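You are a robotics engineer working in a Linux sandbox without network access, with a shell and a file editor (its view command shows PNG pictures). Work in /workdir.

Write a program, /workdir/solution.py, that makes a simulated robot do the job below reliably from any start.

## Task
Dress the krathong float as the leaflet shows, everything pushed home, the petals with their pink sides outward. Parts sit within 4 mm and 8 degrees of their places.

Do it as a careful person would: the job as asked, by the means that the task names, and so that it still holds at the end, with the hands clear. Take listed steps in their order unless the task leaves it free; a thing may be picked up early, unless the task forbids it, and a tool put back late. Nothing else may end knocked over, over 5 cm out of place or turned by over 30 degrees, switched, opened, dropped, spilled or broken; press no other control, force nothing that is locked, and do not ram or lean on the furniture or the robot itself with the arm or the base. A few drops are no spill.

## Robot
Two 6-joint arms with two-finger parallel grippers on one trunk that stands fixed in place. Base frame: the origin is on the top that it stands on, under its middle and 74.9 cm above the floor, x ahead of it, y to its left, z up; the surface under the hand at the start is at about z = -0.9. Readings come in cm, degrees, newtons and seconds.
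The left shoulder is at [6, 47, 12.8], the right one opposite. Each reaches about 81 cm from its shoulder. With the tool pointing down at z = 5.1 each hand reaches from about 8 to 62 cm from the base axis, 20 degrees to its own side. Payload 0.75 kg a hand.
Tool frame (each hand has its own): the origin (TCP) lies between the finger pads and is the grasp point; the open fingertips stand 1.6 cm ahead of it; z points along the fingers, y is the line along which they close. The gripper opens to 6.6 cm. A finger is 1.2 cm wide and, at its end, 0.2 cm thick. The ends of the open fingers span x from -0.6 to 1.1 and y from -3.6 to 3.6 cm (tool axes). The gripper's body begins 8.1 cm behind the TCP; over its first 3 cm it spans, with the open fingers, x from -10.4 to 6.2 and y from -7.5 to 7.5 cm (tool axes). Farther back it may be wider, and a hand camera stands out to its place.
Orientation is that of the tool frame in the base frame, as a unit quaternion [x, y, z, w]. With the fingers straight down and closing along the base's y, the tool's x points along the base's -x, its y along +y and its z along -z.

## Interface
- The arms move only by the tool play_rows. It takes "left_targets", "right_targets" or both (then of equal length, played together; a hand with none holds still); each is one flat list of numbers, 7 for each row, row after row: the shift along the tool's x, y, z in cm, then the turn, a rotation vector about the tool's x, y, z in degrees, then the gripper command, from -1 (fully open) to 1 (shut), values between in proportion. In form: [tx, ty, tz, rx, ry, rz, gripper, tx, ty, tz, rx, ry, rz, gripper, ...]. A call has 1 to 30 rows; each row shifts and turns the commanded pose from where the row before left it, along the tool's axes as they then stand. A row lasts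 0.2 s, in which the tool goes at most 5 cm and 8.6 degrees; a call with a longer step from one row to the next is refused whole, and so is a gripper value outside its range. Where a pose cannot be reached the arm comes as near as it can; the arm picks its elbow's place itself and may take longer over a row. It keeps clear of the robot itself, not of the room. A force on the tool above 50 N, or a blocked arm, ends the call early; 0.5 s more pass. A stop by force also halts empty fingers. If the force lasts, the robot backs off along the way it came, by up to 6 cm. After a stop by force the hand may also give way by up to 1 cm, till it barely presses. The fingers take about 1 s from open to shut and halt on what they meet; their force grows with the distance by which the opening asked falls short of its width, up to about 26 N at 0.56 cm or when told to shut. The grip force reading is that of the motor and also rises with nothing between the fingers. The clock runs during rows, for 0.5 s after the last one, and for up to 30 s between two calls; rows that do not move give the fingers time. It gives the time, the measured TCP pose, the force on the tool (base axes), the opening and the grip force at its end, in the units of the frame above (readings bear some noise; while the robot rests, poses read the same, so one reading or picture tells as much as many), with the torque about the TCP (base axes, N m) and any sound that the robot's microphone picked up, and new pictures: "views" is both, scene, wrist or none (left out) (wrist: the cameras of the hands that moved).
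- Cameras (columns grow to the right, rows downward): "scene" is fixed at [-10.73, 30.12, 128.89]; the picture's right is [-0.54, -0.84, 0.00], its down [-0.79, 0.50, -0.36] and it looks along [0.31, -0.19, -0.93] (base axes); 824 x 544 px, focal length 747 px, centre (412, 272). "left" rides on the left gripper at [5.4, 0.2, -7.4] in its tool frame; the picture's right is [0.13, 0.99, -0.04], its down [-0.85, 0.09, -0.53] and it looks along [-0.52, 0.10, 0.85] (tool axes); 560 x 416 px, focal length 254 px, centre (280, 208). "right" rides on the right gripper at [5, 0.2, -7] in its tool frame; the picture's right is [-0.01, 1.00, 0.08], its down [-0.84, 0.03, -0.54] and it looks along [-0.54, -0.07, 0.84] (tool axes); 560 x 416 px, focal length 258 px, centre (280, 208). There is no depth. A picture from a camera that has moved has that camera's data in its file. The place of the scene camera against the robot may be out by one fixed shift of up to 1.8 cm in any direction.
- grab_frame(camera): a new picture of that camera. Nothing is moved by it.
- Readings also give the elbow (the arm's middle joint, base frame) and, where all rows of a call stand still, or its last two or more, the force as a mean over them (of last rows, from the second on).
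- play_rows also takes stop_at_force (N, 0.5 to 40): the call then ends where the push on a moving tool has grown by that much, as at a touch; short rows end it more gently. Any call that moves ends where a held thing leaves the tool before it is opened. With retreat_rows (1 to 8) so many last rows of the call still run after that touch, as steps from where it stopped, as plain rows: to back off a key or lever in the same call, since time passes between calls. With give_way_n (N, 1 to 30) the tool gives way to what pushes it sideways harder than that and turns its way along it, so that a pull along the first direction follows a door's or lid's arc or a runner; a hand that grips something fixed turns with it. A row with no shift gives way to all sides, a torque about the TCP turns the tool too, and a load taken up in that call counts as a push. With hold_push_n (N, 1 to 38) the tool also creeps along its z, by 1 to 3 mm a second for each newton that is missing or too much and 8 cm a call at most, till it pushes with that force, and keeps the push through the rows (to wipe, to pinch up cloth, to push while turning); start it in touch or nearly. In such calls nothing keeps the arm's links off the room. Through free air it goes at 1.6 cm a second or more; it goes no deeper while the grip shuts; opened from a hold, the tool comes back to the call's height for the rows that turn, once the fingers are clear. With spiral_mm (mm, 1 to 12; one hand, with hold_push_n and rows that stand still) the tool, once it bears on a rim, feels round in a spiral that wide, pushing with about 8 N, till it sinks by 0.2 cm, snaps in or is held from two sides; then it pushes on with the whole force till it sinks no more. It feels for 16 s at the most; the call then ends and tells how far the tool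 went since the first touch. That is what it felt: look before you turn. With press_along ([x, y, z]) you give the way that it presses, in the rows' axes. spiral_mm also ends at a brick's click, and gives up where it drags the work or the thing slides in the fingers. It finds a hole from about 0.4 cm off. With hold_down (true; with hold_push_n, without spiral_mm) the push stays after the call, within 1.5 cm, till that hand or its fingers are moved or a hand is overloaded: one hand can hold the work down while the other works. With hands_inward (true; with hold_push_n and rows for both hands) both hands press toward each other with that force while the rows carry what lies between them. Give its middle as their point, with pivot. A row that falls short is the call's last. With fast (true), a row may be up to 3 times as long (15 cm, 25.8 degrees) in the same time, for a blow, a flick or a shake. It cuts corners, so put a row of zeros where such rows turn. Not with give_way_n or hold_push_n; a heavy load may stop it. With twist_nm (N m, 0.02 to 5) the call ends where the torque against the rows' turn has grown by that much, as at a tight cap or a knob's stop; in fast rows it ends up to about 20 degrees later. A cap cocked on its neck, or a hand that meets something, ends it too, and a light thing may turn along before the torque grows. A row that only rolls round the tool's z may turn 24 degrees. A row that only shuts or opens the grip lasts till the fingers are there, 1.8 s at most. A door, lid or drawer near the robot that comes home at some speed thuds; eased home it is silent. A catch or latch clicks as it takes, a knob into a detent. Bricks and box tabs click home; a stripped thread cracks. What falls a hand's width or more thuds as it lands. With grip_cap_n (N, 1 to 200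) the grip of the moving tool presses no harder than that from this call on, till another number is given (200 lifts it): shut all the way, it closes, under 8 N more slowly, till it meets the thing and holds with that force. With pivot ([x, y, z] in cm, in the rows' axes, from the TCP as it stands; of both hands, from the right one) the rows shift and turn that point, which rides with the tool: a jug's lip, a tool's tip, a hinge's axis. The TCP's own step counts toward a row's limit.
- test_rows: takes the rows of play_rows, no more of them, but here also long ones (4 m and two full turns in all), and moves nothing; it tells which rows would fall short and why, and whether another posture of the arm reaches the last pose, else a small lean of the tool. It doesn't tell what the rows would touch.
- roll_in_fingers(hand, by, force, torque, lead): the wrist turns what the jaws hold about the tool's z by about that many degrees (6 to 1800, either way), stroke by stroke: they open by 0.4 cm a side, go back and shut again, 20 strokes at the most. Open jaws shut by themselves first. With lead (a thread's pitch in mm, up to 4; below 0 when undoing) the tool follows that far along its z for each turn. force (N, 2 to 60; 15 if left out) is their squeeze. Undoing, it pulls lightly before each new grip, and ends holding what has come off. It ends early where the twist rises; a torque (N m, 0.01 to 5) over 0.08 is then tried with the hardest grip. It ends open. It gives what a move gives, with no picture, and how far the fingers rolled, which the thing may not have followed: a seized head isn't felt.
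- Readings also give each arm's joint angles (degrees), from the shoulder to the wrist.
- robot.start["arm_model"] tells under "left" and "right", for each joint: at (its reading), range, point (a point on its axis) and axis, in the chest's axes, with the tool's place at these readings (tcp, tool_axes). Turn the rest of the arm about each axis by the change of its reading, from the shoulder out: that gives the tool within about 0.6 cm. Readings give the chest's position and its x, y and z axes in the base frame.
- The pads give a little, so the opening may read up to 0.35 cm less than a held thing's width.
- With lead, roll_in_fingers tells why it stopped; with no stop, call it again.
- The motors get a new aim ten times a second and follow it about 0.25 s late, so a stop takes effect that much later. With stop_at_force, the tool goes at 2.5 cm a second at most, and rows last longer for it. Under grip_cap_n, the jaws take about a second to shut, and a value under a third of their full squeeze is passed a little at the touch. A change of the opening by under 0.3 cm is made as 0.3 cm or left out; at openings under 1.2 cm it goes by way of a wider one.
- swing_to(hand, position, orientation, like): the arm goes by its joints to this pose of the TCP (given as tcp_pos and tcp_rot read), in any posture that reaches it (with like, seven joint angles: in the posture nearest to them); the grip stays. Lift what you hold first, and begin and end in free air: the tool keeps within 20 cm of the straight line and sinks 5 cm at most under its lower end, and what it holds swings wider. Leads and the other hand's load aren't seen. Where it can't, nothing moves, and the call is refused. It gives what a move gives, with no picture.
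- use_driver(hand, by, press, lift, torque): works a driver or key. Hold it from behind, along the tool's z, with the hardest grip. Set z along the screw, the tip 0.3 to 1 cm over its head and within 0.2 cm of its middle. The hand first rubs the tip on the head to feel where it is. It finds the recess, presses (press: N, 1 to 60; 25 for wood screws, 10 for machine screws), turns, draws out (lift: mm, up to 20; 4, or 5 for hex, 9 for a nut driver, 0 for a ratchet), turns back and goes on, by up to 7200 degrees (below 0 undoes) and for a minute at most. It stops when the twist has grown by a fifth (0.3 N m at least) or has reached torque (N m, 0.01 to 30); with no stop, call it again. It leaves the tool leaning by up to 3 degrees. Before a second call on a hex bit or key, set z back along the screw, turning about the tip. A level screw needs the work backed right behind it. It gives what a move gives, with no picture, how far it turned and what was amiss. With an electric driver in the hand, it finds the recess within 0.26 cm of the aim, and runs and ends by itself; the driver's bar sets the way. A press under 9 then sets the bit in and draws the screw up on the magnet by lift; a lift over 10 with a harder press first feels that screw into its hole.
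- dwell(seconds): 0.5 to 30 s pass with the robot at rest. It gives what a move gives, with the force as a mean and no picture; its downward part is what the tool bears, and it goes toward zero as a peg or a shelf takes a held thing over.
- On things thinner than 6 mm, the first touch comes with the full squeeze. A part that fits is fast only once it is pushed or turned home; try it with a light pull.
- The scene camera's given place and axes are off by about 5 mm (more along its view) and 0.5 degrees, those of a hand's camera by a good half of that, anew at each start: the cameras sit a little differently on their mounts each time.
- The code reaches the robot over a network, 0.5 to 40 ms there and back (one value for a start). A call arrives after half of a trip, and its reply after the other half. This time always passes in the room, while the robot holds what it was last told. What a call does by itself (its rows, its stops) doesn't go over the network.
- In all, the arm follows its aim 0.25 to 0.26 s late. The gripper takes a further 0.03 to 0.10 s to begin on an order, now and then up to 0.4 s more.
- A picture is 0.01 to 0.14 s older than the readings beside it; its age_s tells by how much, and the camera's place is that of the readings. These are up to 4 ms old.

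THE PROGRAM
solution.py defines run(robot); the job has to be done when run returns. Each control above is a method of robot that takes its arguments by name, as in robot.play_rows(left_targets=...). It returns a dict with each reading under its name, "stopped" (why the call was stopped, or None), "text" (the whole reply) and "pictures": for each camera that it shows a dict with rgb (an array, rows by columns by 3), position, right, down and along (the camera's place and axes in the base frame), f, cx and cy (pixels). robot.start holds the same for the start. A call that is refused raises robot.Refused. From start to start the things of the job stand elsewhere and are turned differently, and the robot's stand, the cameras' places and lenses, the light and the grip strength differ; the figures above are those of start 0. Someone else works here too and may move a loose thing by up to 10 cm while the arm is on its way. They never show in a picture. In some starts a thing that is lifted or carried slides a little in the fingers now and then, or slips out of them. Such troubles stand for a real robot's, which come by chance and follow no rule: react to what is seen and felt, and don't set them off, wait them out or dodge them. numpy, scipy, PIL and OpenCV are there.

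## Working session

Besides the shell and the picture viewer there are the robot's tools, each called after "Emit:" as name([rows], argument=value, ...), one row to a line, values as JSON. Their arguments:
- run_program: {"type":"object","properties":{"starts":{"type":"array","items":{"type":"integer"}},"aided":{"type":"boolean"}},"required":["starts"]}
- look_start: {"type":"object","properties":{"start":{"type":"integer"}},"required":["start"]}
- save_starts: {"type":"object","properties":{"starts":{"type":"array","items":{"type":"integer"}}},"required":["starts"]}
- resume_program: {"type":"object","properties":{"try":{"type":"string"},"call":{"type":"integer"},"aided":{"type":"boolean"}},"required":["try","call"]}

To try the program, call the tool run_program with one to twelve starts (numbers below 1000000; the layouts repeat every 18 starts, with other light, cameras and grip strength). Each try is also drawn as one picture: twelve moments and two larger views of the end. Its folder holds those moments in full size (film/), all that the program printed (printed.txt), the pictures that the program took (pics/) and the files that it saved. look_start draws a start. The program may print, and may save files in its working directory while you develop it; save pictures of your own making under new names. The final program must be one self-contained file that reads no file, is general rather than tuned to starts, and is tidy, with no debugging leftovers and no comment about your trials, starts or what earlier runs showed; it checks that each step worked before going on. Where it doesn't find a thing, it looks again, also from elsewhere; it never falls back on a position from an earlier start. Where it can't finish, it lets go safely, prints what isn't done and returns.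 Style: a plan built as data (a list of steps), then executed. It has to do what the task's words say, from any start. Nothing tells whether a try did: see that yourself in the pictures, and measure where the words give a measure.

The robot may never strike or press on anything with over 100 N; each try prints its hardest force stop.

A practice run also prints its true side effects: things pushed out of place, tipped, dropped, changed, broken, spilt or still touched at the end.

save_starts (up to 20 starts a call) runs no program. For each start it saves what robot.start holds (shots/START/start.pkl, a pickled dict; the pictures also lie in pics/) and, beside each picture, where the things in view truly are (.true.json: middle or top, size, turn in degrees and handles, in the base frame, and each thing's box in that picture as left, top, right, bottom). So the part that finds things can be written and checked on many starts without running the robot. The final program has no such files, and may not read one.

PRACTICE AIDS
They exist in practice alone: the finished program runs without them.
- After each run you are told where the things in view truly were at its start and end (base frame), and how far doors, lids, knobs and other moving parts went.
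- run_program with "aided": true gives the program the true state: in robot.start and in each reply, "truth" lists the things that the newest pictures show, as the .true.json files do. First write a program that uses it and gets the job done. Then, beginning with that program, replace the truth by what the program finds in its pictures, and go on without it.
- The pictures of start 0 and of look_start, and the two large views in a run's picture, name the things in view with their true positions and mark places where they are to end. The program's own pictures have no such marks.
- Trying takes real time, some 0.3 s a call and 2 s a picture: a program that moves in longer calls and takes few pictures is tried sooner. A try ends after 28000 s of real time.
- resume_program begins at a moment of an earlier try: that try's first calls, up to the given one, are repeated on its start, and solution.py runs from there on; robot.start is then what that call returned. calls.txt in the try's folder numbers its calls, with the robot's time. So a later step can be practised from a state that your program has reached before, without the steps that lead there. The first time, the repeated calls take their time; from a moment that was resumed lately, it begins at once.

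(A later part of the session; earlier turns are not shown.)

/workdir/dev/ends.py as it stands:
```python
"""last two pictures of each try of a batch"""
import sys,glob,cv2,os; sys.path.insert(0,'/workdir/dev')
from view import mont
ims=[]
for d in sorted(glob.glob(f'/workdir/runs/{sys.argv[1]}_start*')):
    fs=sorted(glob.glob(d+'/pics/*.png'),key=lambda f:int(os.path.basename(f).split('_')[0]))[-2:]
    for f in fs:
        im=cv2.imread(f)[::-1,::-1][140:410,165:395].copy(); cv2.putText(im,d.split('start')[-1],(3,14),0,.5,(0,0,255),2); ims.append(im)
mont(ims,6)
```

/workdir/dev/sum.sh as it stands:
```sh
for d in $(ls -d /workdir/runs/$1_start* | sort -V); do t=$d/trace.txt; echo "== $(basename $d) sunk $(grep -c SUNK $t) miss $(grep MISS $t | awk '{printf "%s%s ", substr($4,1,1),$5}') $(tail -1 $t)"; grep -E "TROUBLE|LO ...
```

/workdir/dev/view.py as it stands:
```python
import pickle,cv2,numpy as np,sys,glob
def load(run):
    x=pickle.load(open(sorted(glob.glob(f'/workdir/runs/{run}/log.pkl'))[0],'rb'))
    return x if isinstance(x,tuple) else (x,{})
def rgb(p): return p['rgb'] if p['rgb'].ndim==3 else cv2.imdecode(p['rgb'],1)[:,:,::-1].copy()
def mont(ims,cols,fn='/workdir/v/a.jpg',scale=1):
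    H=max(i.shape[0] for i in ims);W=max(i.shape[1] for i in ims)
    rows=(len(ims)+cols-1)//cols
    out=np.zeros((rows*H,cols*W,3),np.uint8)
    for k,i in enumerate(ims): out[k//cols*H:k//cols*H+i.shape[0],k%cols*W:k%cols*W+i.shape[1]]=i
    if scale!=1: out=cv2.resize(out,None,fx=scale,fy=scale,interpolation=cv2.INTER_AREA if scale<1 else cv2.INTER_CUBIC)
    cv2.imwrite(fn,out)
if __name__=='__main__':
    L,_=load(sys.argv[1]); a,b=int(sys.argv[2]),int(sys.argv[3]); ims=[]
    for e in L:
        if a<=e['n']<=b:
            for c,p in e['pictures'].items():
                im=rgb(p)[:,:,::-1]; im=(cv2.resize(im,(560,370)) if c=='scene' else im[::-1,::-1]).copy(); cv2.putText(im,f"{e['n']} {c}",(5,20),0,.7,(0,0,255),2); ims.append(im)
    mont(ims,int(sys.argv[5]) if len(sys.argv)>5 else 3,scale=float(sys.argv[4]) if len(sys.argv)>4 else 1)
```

Emit:
run_program(starts=[3015,48211,90377,125542,233019,371104,459863,512750,678921,745236,801467,964088])

```text
start 3015: the program ran to its end; ended at 1257 s after 401 calls; force stops 0; side effects: none; picture: runs/033_start3015/film.png
truly, at the start (base frame, cm): banana trunk float middle [36.7, -2.7, 1.8], turned -94.0 degrees; marigold middle [24.2, -22.5, 3.0], turned 151.0 degrees; marigold middle [23.9, -29.4, 3.0], turned 170.0 degrees; marigold middle [23.7, -36.4, 3.0], turned 142.0 degrees; marigold middle [30.5, -26.0, 3.0], turned -121.0 degrees; marigold middle [30.3, -33.4, 3.0], turned 104.0 degrees; folded leaf petal middle [25.3, 32.6, 5.2], turned -92.0 degrees; folded leaf petal middle [25.0, 22.5, 5.2], turned -92.0 degrees; folded leaf petal middle [32.4, 32.4, 5.2], turned -92.0 degrees; folded leaf petal middle [32.0, 22.2, 5.2], turned -92.0 degrees; folded leaf petal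 middle [39.4, 32.2, 5.2], turned -92.0 degrees; folded leaf petal middle [39.1, 22.0, 5.2], turned -92.0 degrees; folded leaf petal middle [46.4, 31.9, 5.2], turned -92.0 degrees; folded leaf petal middle [46.1, 21.7, 5.2], turned -92.0 degrees; yellow candle middle [37.4, -29.9, 5.4], turned -64.0 degrees; incense stick middle [44.5, -22.8, 8.3], turned -92.0 degrees
truly, at the end (base frame, cm): banana trunk float middle [36.7, -2.7, 1.8], turned -94.0 degrees; marigold middle [24.2, -22.5, 3.0], turned 151.0 degrees; marigold middle [23.9, -29.4, 3.0], turned 170.0 degrees; marigold middle [23.7, -36.4, 3.0], turned 142.0 degrees; marigold middle [30.5, -26.0, 3.0], turned -121.0 degrees; marigold middle [30.3, -33.4, 3.0], turned 104.0 degrees; folded leaf petal middle [25.3, 32.6, 5.2], turned -92.0 degrees; folded leaf petal middle [25.0, 22.5, 5.2], turned -92.0 degrees; folded leaf petal middle [32.4, 32.4, 5.2], turned -92.0 degrees; folded leaf petal middle [32.0, 22.2, 5.2], turned -92.0 degrees; folded leaf petal middle [39.4, 32.2, 5.2], turned -92.0 degrees; folded leaf petal middle [39.1, 22.0, 5.2], turned -92.0 degrees; folded leaf petal middle [46.4, 31.9, 5.2], turned -92.0 degrees; folded leaf petal middle [46.1, 21.7, 5.2], turned -92.0 degrees; yellow candle middle [37.4, -29.9, 5.4], turned -64.0 degrees; incense stick middle [44.5, -22.8, 8.3], turned -92.0 degrees
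Not done, since not all parts are to be seen. The float lacks: candle, petal, petal, petal, petal, petal, petal, petal, petal, marigold, marigold, marigold, marigold, marigold, incense, incense, incense.

start 48211: the program ran to its end; ended at 1529 s after 1027 calls; force stops 0; side effects: none; picture: runs/033_start48211/film.png
truly, at the start (base frame, cm): banana trunk float middle [36.4, -2.1, 1.6], turned -90.0 degrees; marigold middle [24.2, -22.3, 2.8], turned 28.0 degrees; marigold middle [24.5, -29.6, 2.8], turned -129.0 degrees; marigold middle [24.8, -36.8, 2.8], turned 86.0 degrees; marigold middle [31.1, -25.4, 2.8], turned -118.0 degrees; marigold middle [31.5, -33.1, 2.8], turned -150.0 degrees; folded leaf petal middle [20.2, 36.0, 5.2], turned -97.0 degrees; folded leaf petal middle [19.0, 25.4, 5.2], turned -97.0 degrees; folded leaf petal middle [27.5, 35.2, 5.2], turned -97.0 degrees; folded leaf petal middle [26.3, 24.6, 5.2], turned -97.0 degrees; folded leaf petal middle [34.9, 34.3, 5.2], turned -97.0 degrees; folded leaf petal middle [33.6, 23.7, 5.2], turned -97.0 degrees; folded leaf petal middle [41.0, 22.9, 5.2], turned -97.0 degrees; yellow candle middle [38.6, -28.9, 5.3], turned 81.0 degrees; incense stick middle [45.6, -21.0, 8.5], turned -87.0 degrees; incense stick middle [45.8, -28.4, 8.5], turned -87.0 degrees
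truly, at the end (base frame, cm): banana trunk float middle [36.4, -2.2, 1.6], turned -90.0 degrees; marigold middle [37.9, 2.6, 4.2], turned -8.0 degrees; marigold middle [41.4, -2.2, 4.2], turned -154.0 degrees; marigold middle [32.3, -5.2, 4.2], turned 57.0 degrees; marigold middle [37.9, -7.0, 4.2], turned -68.0 degrees; marigold middle [32.3, 0.7, 4.2], turned -97.0 degrees; folded leaf petal middle [42.0, 3.5, 6.5], turned 135.0 degrees; folded leaf petal middle [45.1, -2.2, 6.5], turned 91.0 degrees; folded leaf petal middle [30.6, 3.4, 6.5], turned -134.0 degrees; folded leaf petal middle [36.4, -10.9, 6.5], turned 1.0 degrees; folded leaf petal middle [27.6, -2.3, 6.5], turned -89.0 degrees; folded leaf petal middle [42.1, -7.9, 6.5], turned 45.0 degrees; folded leaf petal middle [36.3, 6.5, 6.5], turned -179.0 degrees; folded leaf petal middle [30.7, -7.9, 6.5], turned -45.0 degrees; yellow candle middle [36.3, -2.2, 6.7], turned 133.0 degrees; incense stick middle [35.0, -4.4, 9.8], turned -64.0 degrees
The krathong is dressed.

start 90377: the program ran to its end; ended at 1581 s after 1071 calls; force stops 0; side effects: none; picture: runs/033_start90377/film.png
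truly, at the start (base frame, cm): banana trunk float middle [36.5, 2.1, 1.5], turned -95.0 degrees; marigold middle [20.1, -17.8, 2.7], turned 40.0 degrees; marigold middle [19.9, -24.9, 2.7], turned -58.0 degrees; marigold middle [19.6, -32.0, 2.7], turned -49.0 degrees; marigold middle [26.6, -21.4, 2.7], turned 66.0 degrees; marigold middle [26.4, -28.9, 2.7], turned 16.0 degrees; folded leaf petal middle [26.3, 38.5, 5.0], turned -98.0 degrees; folded leaf petal middle [33.4, 37.4, 5.0], turned -98.0 degrees; folded leaf petal middle [31.9, 27.1, 5.0], turned -98.0 degrees; folded leaf petal middle [40.5, 36.4, 5.0], turned -98.0 degrees; folded leaf petal middle [39.0, 26.1, 5.0], turned -98.0 degrees; folded leaf petal middle [47.6, 35.3, 5.0], turned -98.0 degrees; folded leaf petal middle [46.1, 25.0, 5.0], turned -98.0 degrees; yellow candle middle [33.6, -25.4, 5.1], turned -73.0 degrees; incense stick middle [40.7, -18.0, 8.1], turned -92.0 degrees; incense stick middle [40.9, -25.8, 8.1], turned -92.0 degrees
truly, at the end (base frame, cm): banana trunk float middle [37.0, 2.3, 1.5], turned -95.0 degrees; marigold middle [32.8, -0.2, 4.0], turned -16.0 degrees; marigold middle [33.2, 5.5, 4.0], turned -115.0 degrees; marigold middle [38.8, 6.8, 4.0], turned -100.0 degrees; marigold middle [41.8, 1.9, 4.0], turned 116.0 degrees; marigold middle [38.1, -2.5, 4.0], turned -17.0 degrees; folded leaf petal middle [42.9, 7.4, 6.3], turned 129.0 degrees; folded leaf petal middle [31.0, -2.7, 6.3], turned -50.0 degrees; folded leaf petal middle [45.4, 1.6, 6.3], turned 85.0 degrees; folded leaf petal middle [28.5, 3.0, 6.3], turned -95.0 degrees; folded leaf petal middle [37.7, 10.8, 6.3], turned 174.0 degrees; folded leaf petal middle [31.9, 8.3, 6.3], turned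 -140.0 degrees; folded leaf petal middle [36.2, -6.2, 6.3], turned -6.0 degrees; folded leaf petal middle [42.0, -3.7, 6.3], turned 40.0 degrees; yellow candle middle [37.0, 2.3, 6.5], turned -8.0 degrees; incense stick middle [35.5, 0.3, 9.5], turned -73.0 degrees
The krathong is dressed.

start 125542: the program ran to its end; ended at 1768 s after 1166 calls; force stops 0; side effects: none; picture: runs/033_start125542/film.png
truly, at the start (base frame, cm): banana trunk float middle [33.3, -5.7, 1.9], turned -85.0 degrees; marigold middle [24.6, -27.8, 3.1], turned -82.0 degrees; marigold middle [25.2, -35.0, 3.1], turned -122.0 degrees; marigold middle [25.9, -42.2, 3.1], turned -11.0 degrees; marigold middle [31.6, -30.6, 3.1], turned -71.0 degrees; marigold middle [32.3, -38.2, 3.1], turned -98.0 degrees; folded leaf petal middle [15.0, 23.2, 5.5], turned -72.0 degrees; folded leaf petal middle [18.3, 13.1, 5.5], turned -72.0 degrees; folded leaf petal middle [22.0, 25.5, 5.5], turned -72.0 degrees; folded leaf petal middle [25.2, 15.4, 5.5], turned -72.0 degrees; folded leaf petal middle [29.0, 27.7, 5.5], turned -72.0 degrees; folded leaf petal middle [32.2, 17.6, 5.5], turned -72.0 degrees; folded leaf petal middle [35.9, 29.9, 5.5], turned -72.0 degrees; folded leaf petal middle [39.2, 19.8, 5.5], turned -72.0 degrees; yellow candle middle [39.1, -33.8, 5.6], turned -60.0 degrees; incense stick middle [45.6, -25.2, 8.7], turned -85.0 degrees
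truly, at the end (base frame, cm): banana trunk float middle [33.2, -5.6, 1.9], turned -84.0 degrees; marigold middle [35.2, -10.2, 4.5], turned -37.0 degrees; marigold middle [34.3, -0.7, 4.5], turned -156.0 degrees; marigold middle [29.5, -8.9, 4.5], turned 79.0 degrees; marigold middle [28.9, -3.1, 4.5], turned -4.0 degrees; marigold middle [38.2, -5.2, 4.5], turned -105.0 degrees; folded leaf petal middle [32.3, 3.0, 6.8], turned -174.0 degrees; folded leaf petal middle [34.1, -14.3, 6.8], turned 5.0 degrees; folded leaf petal middle [24.6, -6.5, 6.8], turned -84.0 degrees; folded leaf petal middle [27.1, -0.5, 6.8], turned -129.0 degrees; folded leaf petal middle [28.1, -11.8, 6.8], turned -39.0 degrees; folded leaf petal middle [39.4, -10.7, 6.8], turned 50.0 degrees; folded leaf petal middle [41.9, -4.8, 6.8], turned 96.0 degrees; folded leaf petal middle [38.3, 0.5, 6.8], turned 140.0 degrees; yellow candle middle [33.2, -5.6, 7.0], turned -24.0 degrees; incense stick middle [32.1, -7.9, 10.0], turned -58.0 degrees
The krathong is dressed.

start 233019: the program ran to its end; ended at 1715 s after 1104 calls; force stops 0; side effects: none; picture: runs/033_start233019/film.png
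truly, at the start (base frame, cm): banana trunk float middle [36.7, -2.7, 1.8], turned -94.0 degrees; marigold middle [24.2, -22.5, 3.0], turned 151.0 degrees; marigold middle [23.9, -29.4, 3.0], turned 170.0 degrees; marigold middle [23.7, -36.4, 3.0], turned 142.0 degrees; marigold middle [30.5, -26.0, 3.0], turned -121.0 degrees; marigold middle [30.3, -33.4, 3.0], turned 104.0 degrees; folded leaf petal middle [25.3, 32.6, 5.2], turned -92.0 degrees; folded leaf petal middle [25.0, 22.5, 5.2], turned -92.0 degrees; folded leaf petal middle [32.4, 32.4, 5.2], turned -92.0 degrees; folded leaf petal middle [32.0, 22.2, 5.2], turned -92.0 degrees; folded leaf petal middle [39.4, 32.2, 5.2], turned -92.0 degrees; folded leaf petal middle [39.1, 22.0, 5.2], turned -92.0 degrees; folded leaf petal middle [46.4, 31.9, 5.2], turned -92.0 degrees; folded leaf petal middle [46.1, 21.7, 5.2], turned -92.0 degrees; yellow candle middle [37.4, -29.9, 5.4], turned -64.0 degrees; incense stick middle [44.7, -22.5, 8.3], turned -92.0 degrees
truly, at the end (base frame, cm): banana trunk float middle [36.4, -2.5, 1.8], turned -90.0 degrees; marigold middle [32.5, 0.3, 4.3], turned 99.0 degrees; marigold middle [32.5, -5.4, 4.3], turned 148.0 degrees; marigold middle [41.2, -2.5, 4.3], turned 134.0 degrees; marigold middle [37.8, 2.1, 4.3], turned -64.0 degrees; marigold middle [37.9, -7.1, 4.3], turned 171.0 degrees; folded leaf petal middle [41.8, 2.9, 6.5], turned 135.0 degrees; folded leaf petal middle [41.8, -7.9, 6.5], turned 45.0 degrees; folded leaf petal middle [30.9, 2.9, 6.5], turned -135.0 degrees; folded leaf petal middle [36.4, -10.9, 6.5], turned 0.0 degrees; folded leaf petal middle [44.7, -2.5, 6.5], turned 91.0 degrees; folded leaf petal middle [28.1, -2.5, 6.5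], turned -90.0 degrees; folded leaf petal middle [36.4, 5.8, 6.5], turned -180.0 degrees; folded leaf petal middle [31.0, -8.0, 6.5], turned -45.0 degrees; yellow candle middle [36.4, -2.5, 6.7], turned -14.0 degrees; incense stick middle [35.1, -4.6, 9.6], turned -68.0 degrees
The krathong is dressed.

start 371104: the program ran to its end; ended at 1808 s after 1198 calls; force stops 0; side effects: none; picture: runs/033_start371104/film.png
truly, at the start (base frame, cm): banana trunk float middle [40.6, -1.5, 1.9], turned -98.0 degrees; marigold middle [24.8, -18.8, 3.2], turned -109.0 degrees; marigold middle [24.2, -26.1, 3.2], turned 22.0 degrees; marigold middle [23.6, -33.4, 3.2], turned -153.0 degrees; marigold middle [31.3, -22.8, 3.2], turned -82.0 degrees; marigold middle [30.7, -30.6, 3.2], turned 134.0 degrees; folded leaf petal middle [27.5, 36.4, 5.5], turned -94.0 degrees; folded leaf petal middle [26.7, 25.6, 5.5], turned -94.0 degrees; folded leaf petal middle [34.9, 35.8, 5.5], turned -94.0 degrees; folded leaf petal middle [34.1, 25.1, 5.5], turned -94.0 degrees; folded leaf petal middle [42.3, 35.3, 5.5], turned -94.0 degrees; folded leaf petal middle [41.5, 24.6, 5.5], turned -94.0 degrees; folded leaf petal middle [49.7, 34.8, 5.5], turned -94.0 degrees; folded leaf petal middle [48.9, 24.0, 5.5], turned -94.0 degrees; yellow candle middle [38.3, -27.3, 5.7], turned 106.0 degrees; incense stick middle [46.5, -19.9, 8.8], turned -95.0 degrees
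truly, at the end (base frame, cm): banana trunk float middle [35.2, 1.7, 1.9], turned -98.0 degrees; marigold middle [40.2, 1.0, 4.5], turned -127.0 degrees; marigold middle [36.1, -3.4, 4.5], turned -13.0 degrees; marigold middle [30.7, -0.8, 4.5], turned 169.0 degrees; marigold middle [37.4, 6.2, 4.5], turned -26.0 degrees; marigold middle [31.5, 5.2, 4.5], turned -176.0 degrees; folded leaf petal middle [28.8, -3.2, 6.9], turned -53.0 degrees; folded leaf petal middle [30.3, 8.1, 6.9], turned -143.0 degrees; folded leaf petal middle [36.3, 10.3, 6.9], turned 171.0 degrees; folded leaf petal middle [41.6, 6.6, 6.9], turned 127.0 degrees; folded leaf petal middle [40.1, -4.8, 6.9], turned 37.0 degrees; folded leaf petal middle [43.9, 0.6, 6.9], turned 83.0 degrees; folded leaf petal middle [26.5, 2.8, 6.9], turned -97.0 degrees; folded leaf petal middle [34.1, -7.0, 6.9], turned -8.0 degrees; yellow candle middle [35.2, 1.7, 7.1], turned 155.0 degrees; incense stick middle [33.8, -0.3, 10.2], turned -70.0 degrees
The krathong is dressed.

start 459863: the program ran to its end; ended at 1597 s after 1081 calls; force stops 0; side effects: none; picture: runs/033_start459863/film.png
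truly, at the start (base frame, cm): banana trunk float middle [36.5, 2.1, 1.5], turned -95.0 degrees; marigold middle [20.1, -17.8, 2.7], turned 40.0 degrees; marigold middle [19.9, -24.9, 2.7], turned -58.0 degrees; marigold middle [19.6, -32.0, 2.7], turned -49.0 degrees; marigold middle [26.6, -21.4, 2.7], turned 66.0 degrees; marigold middle [26.4, -28.9, 2.7], turned 16.0 degrees; folded leaf petal middle [26.3, 38.5, 5.0], turned -98.0 degrees; folded leaf petal middle [24.7, 28.2, 5.0], turned -98.0 degrees; folded leaf petal middle [33.4, 37.4, 5.0], turned -98.0 degrees; folded leaf petal middle [31.9, 27.1, 5.0], turned -98.0 degrees; folded leaf petal middle [40.5, 36.4, 5.0], turned -98.0 degrees; folded leaf petal middle [39.0, 26.1, 5.0], turned -98.0 degrees; folded leaf petal middle [47.6, 35.3, 5.0], turned -98.0 degrees; folded leaf petal middle [46.0, 25.0, 5.0], turned -98.0 degrees; yellow candle middle [33.6, -25.4, 5.1], turned -73.0 degrees; incense stick middle [40.7, -18.0, 8.1], turned -92.0 degrees
truly, at the end (base frame, cm): banana trunk float middle [36.4, 1.8, 1.5], turned -94.0 degrees; marigold middle [32.3, -0.7, 4.0], turned -22.0 degrees; marigold middle [32.7, 5.1, 4.0], turned -112.0 degrees; marigold middle [38.3, 6.4, 4.0], turned -100.0 degrees; marigold middle [41.3, 1.5, 4.0], turned 122.0 degrees; marigold middle [37.6, -2.9, 4.0], turned -14.0 degrees; folded leaf petal middle [42.4, 6.9, 6.3], turned 130.0 degrees; folded leaf petal middle [31.4, 7.8, 6.3], turned -140.0 degrees; folded leaf petal middle [44.9, 1.1, 6.3], turned 86.0 degrees; folded leaf petal middle [37.1, 10.3, 6.3], turned 175.0 degrees; folded leaf petal middle [35.8, -6.7, 6.3], turned -6.0 degrees; folded leaf petal middle [30.5, -3.2, 6.3], turned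 -51.0 degrees; folded leaf petal middle [28.0, 2.5, 6.3], turned -95.0 degrees; folded leaf petal middle [41.5, -4.1, 6.3], turned 40.0 degrees; yellow candle middle [36.4, 1.9, 6.5], turned -55.0 degrees; incense stick middle [35.0, -0.1, 9.5], turned -71.0 degrees
The krathong is dressed.

start 512750: the program ran to its end; ended at 1722 s after 1198 calls; force stops 0; side effects: none; picture: runs/033_start512750/film.png
truly, at the start (base frame, cm): banana trunk float middle [34.3, -2.3, 1.4], turned -93.0 degrees; marigold middle [22.1, -21.1, 2.5], turned -130.0 degrees; marigold middle [22.6, -28.2, 2.5], turned 128.0 degrees; marigold middle [23.1, -35.3, 2.5], turned 32.0 degrees; marigold middle [28.9, -23.9, 2.5], turned -105.0 degrees; marigold middle [29.5, -31.5, 2.5], turned 114.0 degrees; folded leaf petal middle [17.0, 32.4, 4.8], turned -85.0 degrees; folded leaf petal middle [17.9, 22.1, 4.8], turned -85.0 degrees; folded leaf petal middle [24.1, 33.0, 4.8], turned -85.0 degrees; folded leaf petal middle [25.0, 22.7, 4.8], turned -85.0 degrees; folded leaf petal middle [31.3, 33.7, 4.8], turned -85.0 degrees; folded leaf petal middle [32.2, 23.3, 4.8], turned -85.0 degrees; folded leaf petal middle [38.4, 34.3, 4.8], turned -85.0 degrees; folded leaf petal middle [39.3, 24.0, 4.8], turned -85.0 degrees; yellow candle middle [36.2, -27.2, 5.0], turned -89.0 degrees; incense stick middle [42.5, -19.0, 8.0], turned -86.0 degrees
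truly, at the end (base frame, cm): banana trunk float middle [34.5, -2.5, 1.4], turned -93.0 degrees; marigold middle [30.7, 0.6, 3.9], turned 176.0 degrees; marigold middle [39.4, -2.8, 3.9], turned 147.0 degrees; marigold middle [35.8, -7.2, 3.9], turned 11.0 degrees; marigold middle [36.3, 2.0, 3.9], turned -44.0 degrees; marigold middle [30.4, -5.2, 3.9], turned -144.0 degrees; folded leaf petal middle [35.0, 5.9, 6.2], turned 177.0 degrees; folded leaf petal middle [40.4, 2.7, 6.2], turned 133.0 degrees; folded leaf petal middle [26.1, -2.1, 6.2], turned -93.0 degrees; folded leaf petal middle [29.3, 3.4, 6.2], turned -138.0 degrees; folded leaf petal middle [39.8, -8.5, 6.2], turned 42.0 degrees; folded leaf petal middle [42.9, -3.0, 6.2], turned 87.0 degrees; folded leaf petal middle [34.1, -10.9, 6.2], turned -3.0 degrees; folded leaf petal middle [28.6, -7.8, 6.2], turned -48.0 degrees; yellow candle middle [34.5, -2.5, 6.3], turned -42.0 degrees; incense stick middle [33.4, -4.1, 9.3], turned -64.0 degrees
The krathong is dressed.

start 678921: the program ran to its end; ended at 1806 s after 1231 calls; force stops 0; side effects: none; picture: runs/033_start678921/film.png
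truly, at the start (base frame, cm): banana trunk float middle [39.9, -7.0, 1.1], turned -89.0 degrees; marigold middle [28.4, -27.0, 2.2], turned 102.0 degrees; marigold middle [29.3, -33.9, 2.2], turned 142.0 degrees; marigold middle [30.1, -40.8, 2.2], turned 110.0 degrees; marigold middle [35.3, -29.4, 2.2], turned -148.0 degrees; marigold middle [36.2, -36.8, 2.2], turned 158.0 degrees; folded leaf petal middle [19.2, 28.2, 4.5], turned -86.0 degrees; folded leaf petal middle [19.8, 17.9, 4.5], turned -86.0 degrees; folded leaf petal middle [26.2, 28.6, 4.5], turned -86.0 degrees; folded leaf petal middle [26.9, 18.4, 4.5], turned -86.0 degrees; folded leaf petal middle [33.3, 29.1, 4.5], turned -86.0 degrees; folded leaf petal middle [33.9, 18.9, 4.5], turned -86.0 degrees; folded leaf petal middle [40.3, 29.5, 4.5], turned -86.0 degrees; folded leaf petal middle [41.0, 19.3, 4.5], turned -86.0 degrees; incense stick middle [48.6, -24.0, 7.6], turned -83.0 degrees; incense stick middle [49.5, -31.4, 7.6], turned -83.0 degrees
truly, at the end (base frame, cm): banana trunk float middle [39.8, -6.6, 1.1], turned -88.0 degrees; marigold middle [41.2, -2.0, 3.5], turned 32.0 degrees; marigold middle [41.5, -11.1, 3.5], turned 138.0 degrees; marigold middle [44.6, -6.4, 3.5], turned 101.0 degrees; marigold middle [35.8, -3.9, 3.5], turned -63.0 degrees; marigold middle [36.0, -9.5, 3.5], turned 91.0 degrees; folded leaf petal middle [39.5, 1.7, 5.8], turned -179.0 degrees; folded leaf petal middle [34.5, -12.2, 5.8], turned -43.0 degrees; folded leaf petal middle [31.5, -6.9, 5.8], turned -88.0 degrees; folded leaf petal middle [34.2, -1.3, 5.8], turned -133.0 degrees; folded leaf petal middle [45.4, -11.9, 5.8], turned 47.0 degrees; folded leaf petal middle [45.0, -1.0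, 5.8], turned 137.0 degrees; folded leaf petal middle [48.1, -6.3, 5.8], turned 92.0 degrees; folded leaf petal middle [40.1, -14.9, 5.8], turned 2.0 degrees; yellow candle middle [39.8, -6.6, 6.0], turned -147.0 degrees; incense stick middle [38.7, -8.3, 8.9], turned -66.0 degrees
The krathong is dressed.

start 745236: the program ran to its end; ended at 1670 s after 1162 calls; force stops 0; side effects: none; picture: runs/033_start745236/film.png
truly, at the start (base frame, cm): banana trunk float middle [35.9, 0.9, 1.1], turned -88.0 degrees; marigold middle [26.1, -19.3, 2.4], turned -30.0 degrees; marigold middle [26.8, -26.7, 2.4], turned -40.0 degrees; marigold middle [27.4, -34.2, 2.4], turned 15.0 degrees; marigold middle [33.4, -22.2, 2.4], turned -160.0 degrees; marigold middle [34.1, -30.1, 2.4], turned -44.0 degrees; folded leaf petal middle [18.6, 32.6, 4.8], turned -80.0 degrees; folded leaf petal middle [20.6, 21.8, 4.8], turned -80.0 degrees; folded leaf petal middle [26.1, 33.9, 4.8], turned -80.0 degrees; folded leaf petal middle [28.0, 23.1, 4.8], turned -80.0 degrees; folded leaf petal middle [33.5, 35.3, 4.8], turned -80.0 degrees; folded leaf petal middle [35.5, 24.5, 4.8], turned -80.0 degrees; folded leaf petal middle [41.0, 36.6, 4.8], turned -80.0 degrees; folded leaf petal middle [42.9, 25.8, 4.8], turned -80.0 degrees; yellow candle middle [41.2, -25.5, 4.9], turned -156.0 degrees; incense stick middle [47.7, -16.7, 8.1], turned -85.0 degrees
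truly, at the end (base frame, cm): banana trunk float middle [36.0, 0.6, 1.1], turned -88.0 degrees; marigold middle [41.1, 0.8, 3.7], turned -77.0 degrees; marigold middle [31.7, 3.5, 3.7], turned -92.0 degrees; marigold middle [37.7, -4.3, 3.7], turned 0.0 degrees; marigold middle [31.9, -2.6, 3.7], turned -104.0 degrees; marigold middle [37.4, 5.6, 3.7], turned -53.0 degrees; folded leaf petal middle [30.0, 6.3, 6.2], turned -133.0 degrees; folded leaf petal middle [35.7, 9.5, 6.2], turned -179.0 degrees; folded leaf petal middle [27.0, 0.3, 6.2], turned -88.0 degrees; folded leaf petal middle [41.6, 6.6, 6.2], turned 137.0 degrees; folded leaf petal middle [30.3, -5.4, 6.2], turned -43.0 degrees; folded leaf petal middle [44.9, 0.9, 6.2], turned 92.0 degrees; folded leaf petal middle [36.3, -8.3, 6.2], turned 2.0 degrees; folded leaf petal middle [42.0, -5.0, 6.2], turned 46.0 degrees; yellow candle middle [36.0, 0.6, 6.3], turned -130.0 degrees; incense stick middle [34.7, -1.6, 9.5], turned -63.0 degrees
The krathong is dressed.

start 801467: the program ran to its end; ended at 3070 s after 2083 calls; force stops 0; side effects: none; picture: runs/033_start801467/film.png
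truly, at the start (base frame, cm): banana trunk float middle [36.5, 2.1, 1.5], turned -95.0 degrees; marigold middle [20.1, -17.8, 2.7], turned 40.0 degrees; marigold middle [19.9, -24.9, 2.7], turned -58.0 degrees; marigold middle [19.6, -32.0, 2.7], turned -49.0 degrees; marigold middle [26.6, -21.4, 2.7], turned 66.0 degrees; marigold middle [26.4, -28.9, 2.7], turned 16.0 degrees; folded leaf petal middle [26.3, 38.5, 5.0], turned -98.0 degrees; folded leaf petal middle [24.7, 28.2, 5.0], turned -98.0 degrees; folded leaf petal middle [33.4, 37.4, 5.0], turned -98.0 degrees; folded leaf petal middle [31.9, 27.1, 5.0], turned -98.0 degrees; folded leaf petal middle [40.5, 36.4, 5.0], turned -98.0 degrees; folded leaf petal middle [39.0, 26.1, 5.0], turned -98.0 degrees; folded leaf petal middle [47.6, 35.3, 5.0], turned -98.0 degrees; folded leaf petal middle [46.1, 25.0, 5.0], turned -99.0 degrees; yellow candle middle [33.6, -25.4, 5.1], turned -73.0 degrees; incense stick middle [40.7, -17.9, 8.1], turned -92.0 degrees
truly, at the end (base frame, cm): banana trunk float middle [36.6, 2.6, 1.5], turned -94.0 degrees; marigold middle [32.4, 0.0, 4.0], turned -21.0 degrees; marigold middle [37.8, -2.1, 4.0], turned -103.0 degrees; marigold middle [38.4, 7.2, 4.0], turned -98.0 degrees; marigold middle [41.5, 2.4, 4.0], turned 108.0 degrees; marigold middle [32.8, 5.8, 4.0], turned -26.0 degrees; folded leaf petal middle [25.8, 38.4, 5.0], turned -98.0 degrees; folded leaf petal middle [24.4, 28.1, 5.0], turned -98.0 degrees; folded leaf petal middle [23.5, 3.5, 0.4], turned -58.0 degrees; folded leaf petal middle [31.5, 27.1, 5.0], turned -98.0 degrees; folded leaf petal middle [42.5, 7.8, 6.3], turned 131.0 degrees; folded leaf petal middle [37.1, 11.1, 6.3], turned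 176.0 degrees; folded leaf petal middle [28.1, 3.2, 6.3], turned -93.0 degrees; folded leaf petal middle [41.7, -3.2, 6.3], turned 41.0 degrees; yellow candle middle [32.6, -26.2, 5.1], turned -72.0 degrees; incense stick middle [39.6, -18.6, 8.1], turned -91.0 degrees
Not done, since the petal won't go home. The float lacks: candle, petal, petal, petal, petal, incense, incense, incense.

start 964088: the program ran to its end; ended at 1957 s after 1252 calls; force stops 0; side effects: none; picture: runs/033_start964088/film.png
truly, at the start (base frame, cm): banana trunk float middle [38.8, -2.1, 1.8], turned -90.0 degrees; marigold middle [29.9, -25.3, 2.9], turned 177.0 degrees; marigold middle [31.4, -32.1, 2.9], turned 151.0 degrees; marigold middle [32.9, -38.9, 2.9], turned -46.0 degrees; marigold middle [36.9, -27.0, 2.9], turned -119.0 degrees; marigold middle [38.5, -34.3, 2.9], turned -56.0 degrees; folded leaf petal middle [18.5, 28.3, 5.2], turned -76.0 degrees; folded leaf petal middle [21.0, 18.4, 5.2], turned -76.0 degrees; folded leaf petal middle [25.4, 30.0, 5.2], turned -76.0 degrees; folded leaf petal middle [27.9, 20.1, 5.2], turned -76.0 degrees; folded leaf petal middle [32.3, 31.7, 5.2], turned -76.0 degrees; folded leaf petal middle [34.8, 21.8, 5.2], turned -76.0 degrees; folded leaf petal middle [39.2, 33.4, 5.2], turned -76.0 degrees; folded leaf petal middle [41.6, 23.4, 5.2], turned -76.0 degrees; yellow candle middle [44.6, -29.2, 5.4], turned 165.0 degrees; incense stick middle [49.5, -20.3, 8.3], turned -78.0 degrees
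truly, at the end (base frame, cm): banana trunk float middle [39.4, 6.0, 1.8], turned -88.0 degrees; marigold middle [41.1, 1.4, 4.2], turned -94.0 degrees; marigold middle [44.3, 6.1, 4.2], turned -77.0 degrees; marigold middle [35.6, 3.0, 4.2], turned 84.0 degrees; marigold middle [35.4, 8.7, 4.2], turned 16.0 degrees; marigold middle [40.8, 10.6, 4.2], turned -92.0 degrees; folded leaf petal middle [33.8, 11.2, 6.5], turned -132.0 degrees; folded leaf petal middle [44.7, 11.6, 6.5], turned 137.0 degrees; folded leaf petal middle [39.1, 14.3, 6.5], turned -178.0 degrees; folded leaf petal middle [47.8, 6.3, 6.5], turned 92.0 degrees; folded leaf petal middle [39.8, -2.4, 6.5], turned 2.0 degrees; folded leaf petal middle [34.2, 0.3, 6.5], turned -43.0 degrees; folded leaf petal middle [31.1, 5.6, 6.5], turned -88.0 degrees; folded leaf petal middle [45.1, 0.7, 6.5], turned 47.0 degrees; yellow candle middle [39.5, 6.0, 6.7], turned -148.0 degrees; incense stick middle [38.7, 4.3, 9.6], turned -57.0 degrees
The krathong is dressed.
```

```bash
cd /workdir && ls runs | tail -15 && bash dev/sum.sh 033 2>&1 | head -80
```

```text
F_start12_
F_start13_
F_start14_
F_start15_
F_start16_
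F_start17_
F_start1_
F_start2_
F_start3_
F_start4_
F_start5_
F_start6_
F_start7_
F_start8_
F_start9_
== 033_start3015 sunk 0 miss  401 1257 END 1187.85 166.41
102 297 TROUBLE not all parts are to be seen
200 611 TROUBLE not all parts are to be seen
298 921 TROUBLE not all parts are to be seen
398 1235 TROUBLE not all parts are to be seen
== 033_start48211 sunk 19 miss  1027 1528 END 2258.16 73.69
== 033_start90377 sunk 18 miss m9  1071 1580 END 2467.1 74.08
== 033_start125542 sunk 18 miss p4 p4 p4 p4 p4  1166 1768 END 2781.39 78.97
== 033_start233019 sunk 19 miss p5 p8  1104 1714 END 2171.95 86.38
604 967 TROUBLE the petal did not come out freely
== 033_start371104 sunk 18 miss p8 p8 i14  1198 1807 END 2598.66 95.05
72 196 TROUBLE the float has been moved
== 033_start459863 sunk 18 miss m13  1081 1597 END 2484.34 72.39
== 033_start512750 sunk 19 miss m12 m12 p5 i14 i14  1198 1722 END 2518.1 80.07
== 033_start678921 sunk 21 miss p3  1231 1805 END 2839.4 80.33
== 033_start745236 sunk 19 miss i15  1162 1669 END 2628.11 75.93
== 033_start801467 sunk 10 miss m9 p5 p2 p2 p2 p2 p2 p2 p2 p3 p3 p7 p7 p7 p7 p7 p7 p7 p7 p7 p7 p7 p7 p7 p7 p7 p7 p7 p7 p7 p7 p7 p7 p7 p7 p7 p7 p7 p7 p7 p7 p7 p7  2083 3069 END 4942.41 145.39
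702 1052 TROUBLE the petal won't go home
1290 1872 TROUBLE the petal won't go home
1534 2252 TROUBLE the petal won't go home
1790 2642 TROUBLE the petal won't go home
2055 3038 TROUBLE the petal won't go home
== 033_start964088 sunk 19 miss m10 m10  1252 1956 END 2708.31 104.64
75 211 TROUBLE the float has been moved
251 599 TROUBLE the marigold gave way
```

```bash
cd /workdir && python dev/ends.py 033 && wc -l src/*.py
```

```text
  200 src/10_base.py
  169 src/15_shapes.py
  261 src/20_arm.py
   85 src/25_outline.py
  140 src/30_float.py
  193 src/40_room.py
  183 src/50_find.py
  149 src/55_plan.py
  501 src/60_job.py
 1881 total
```

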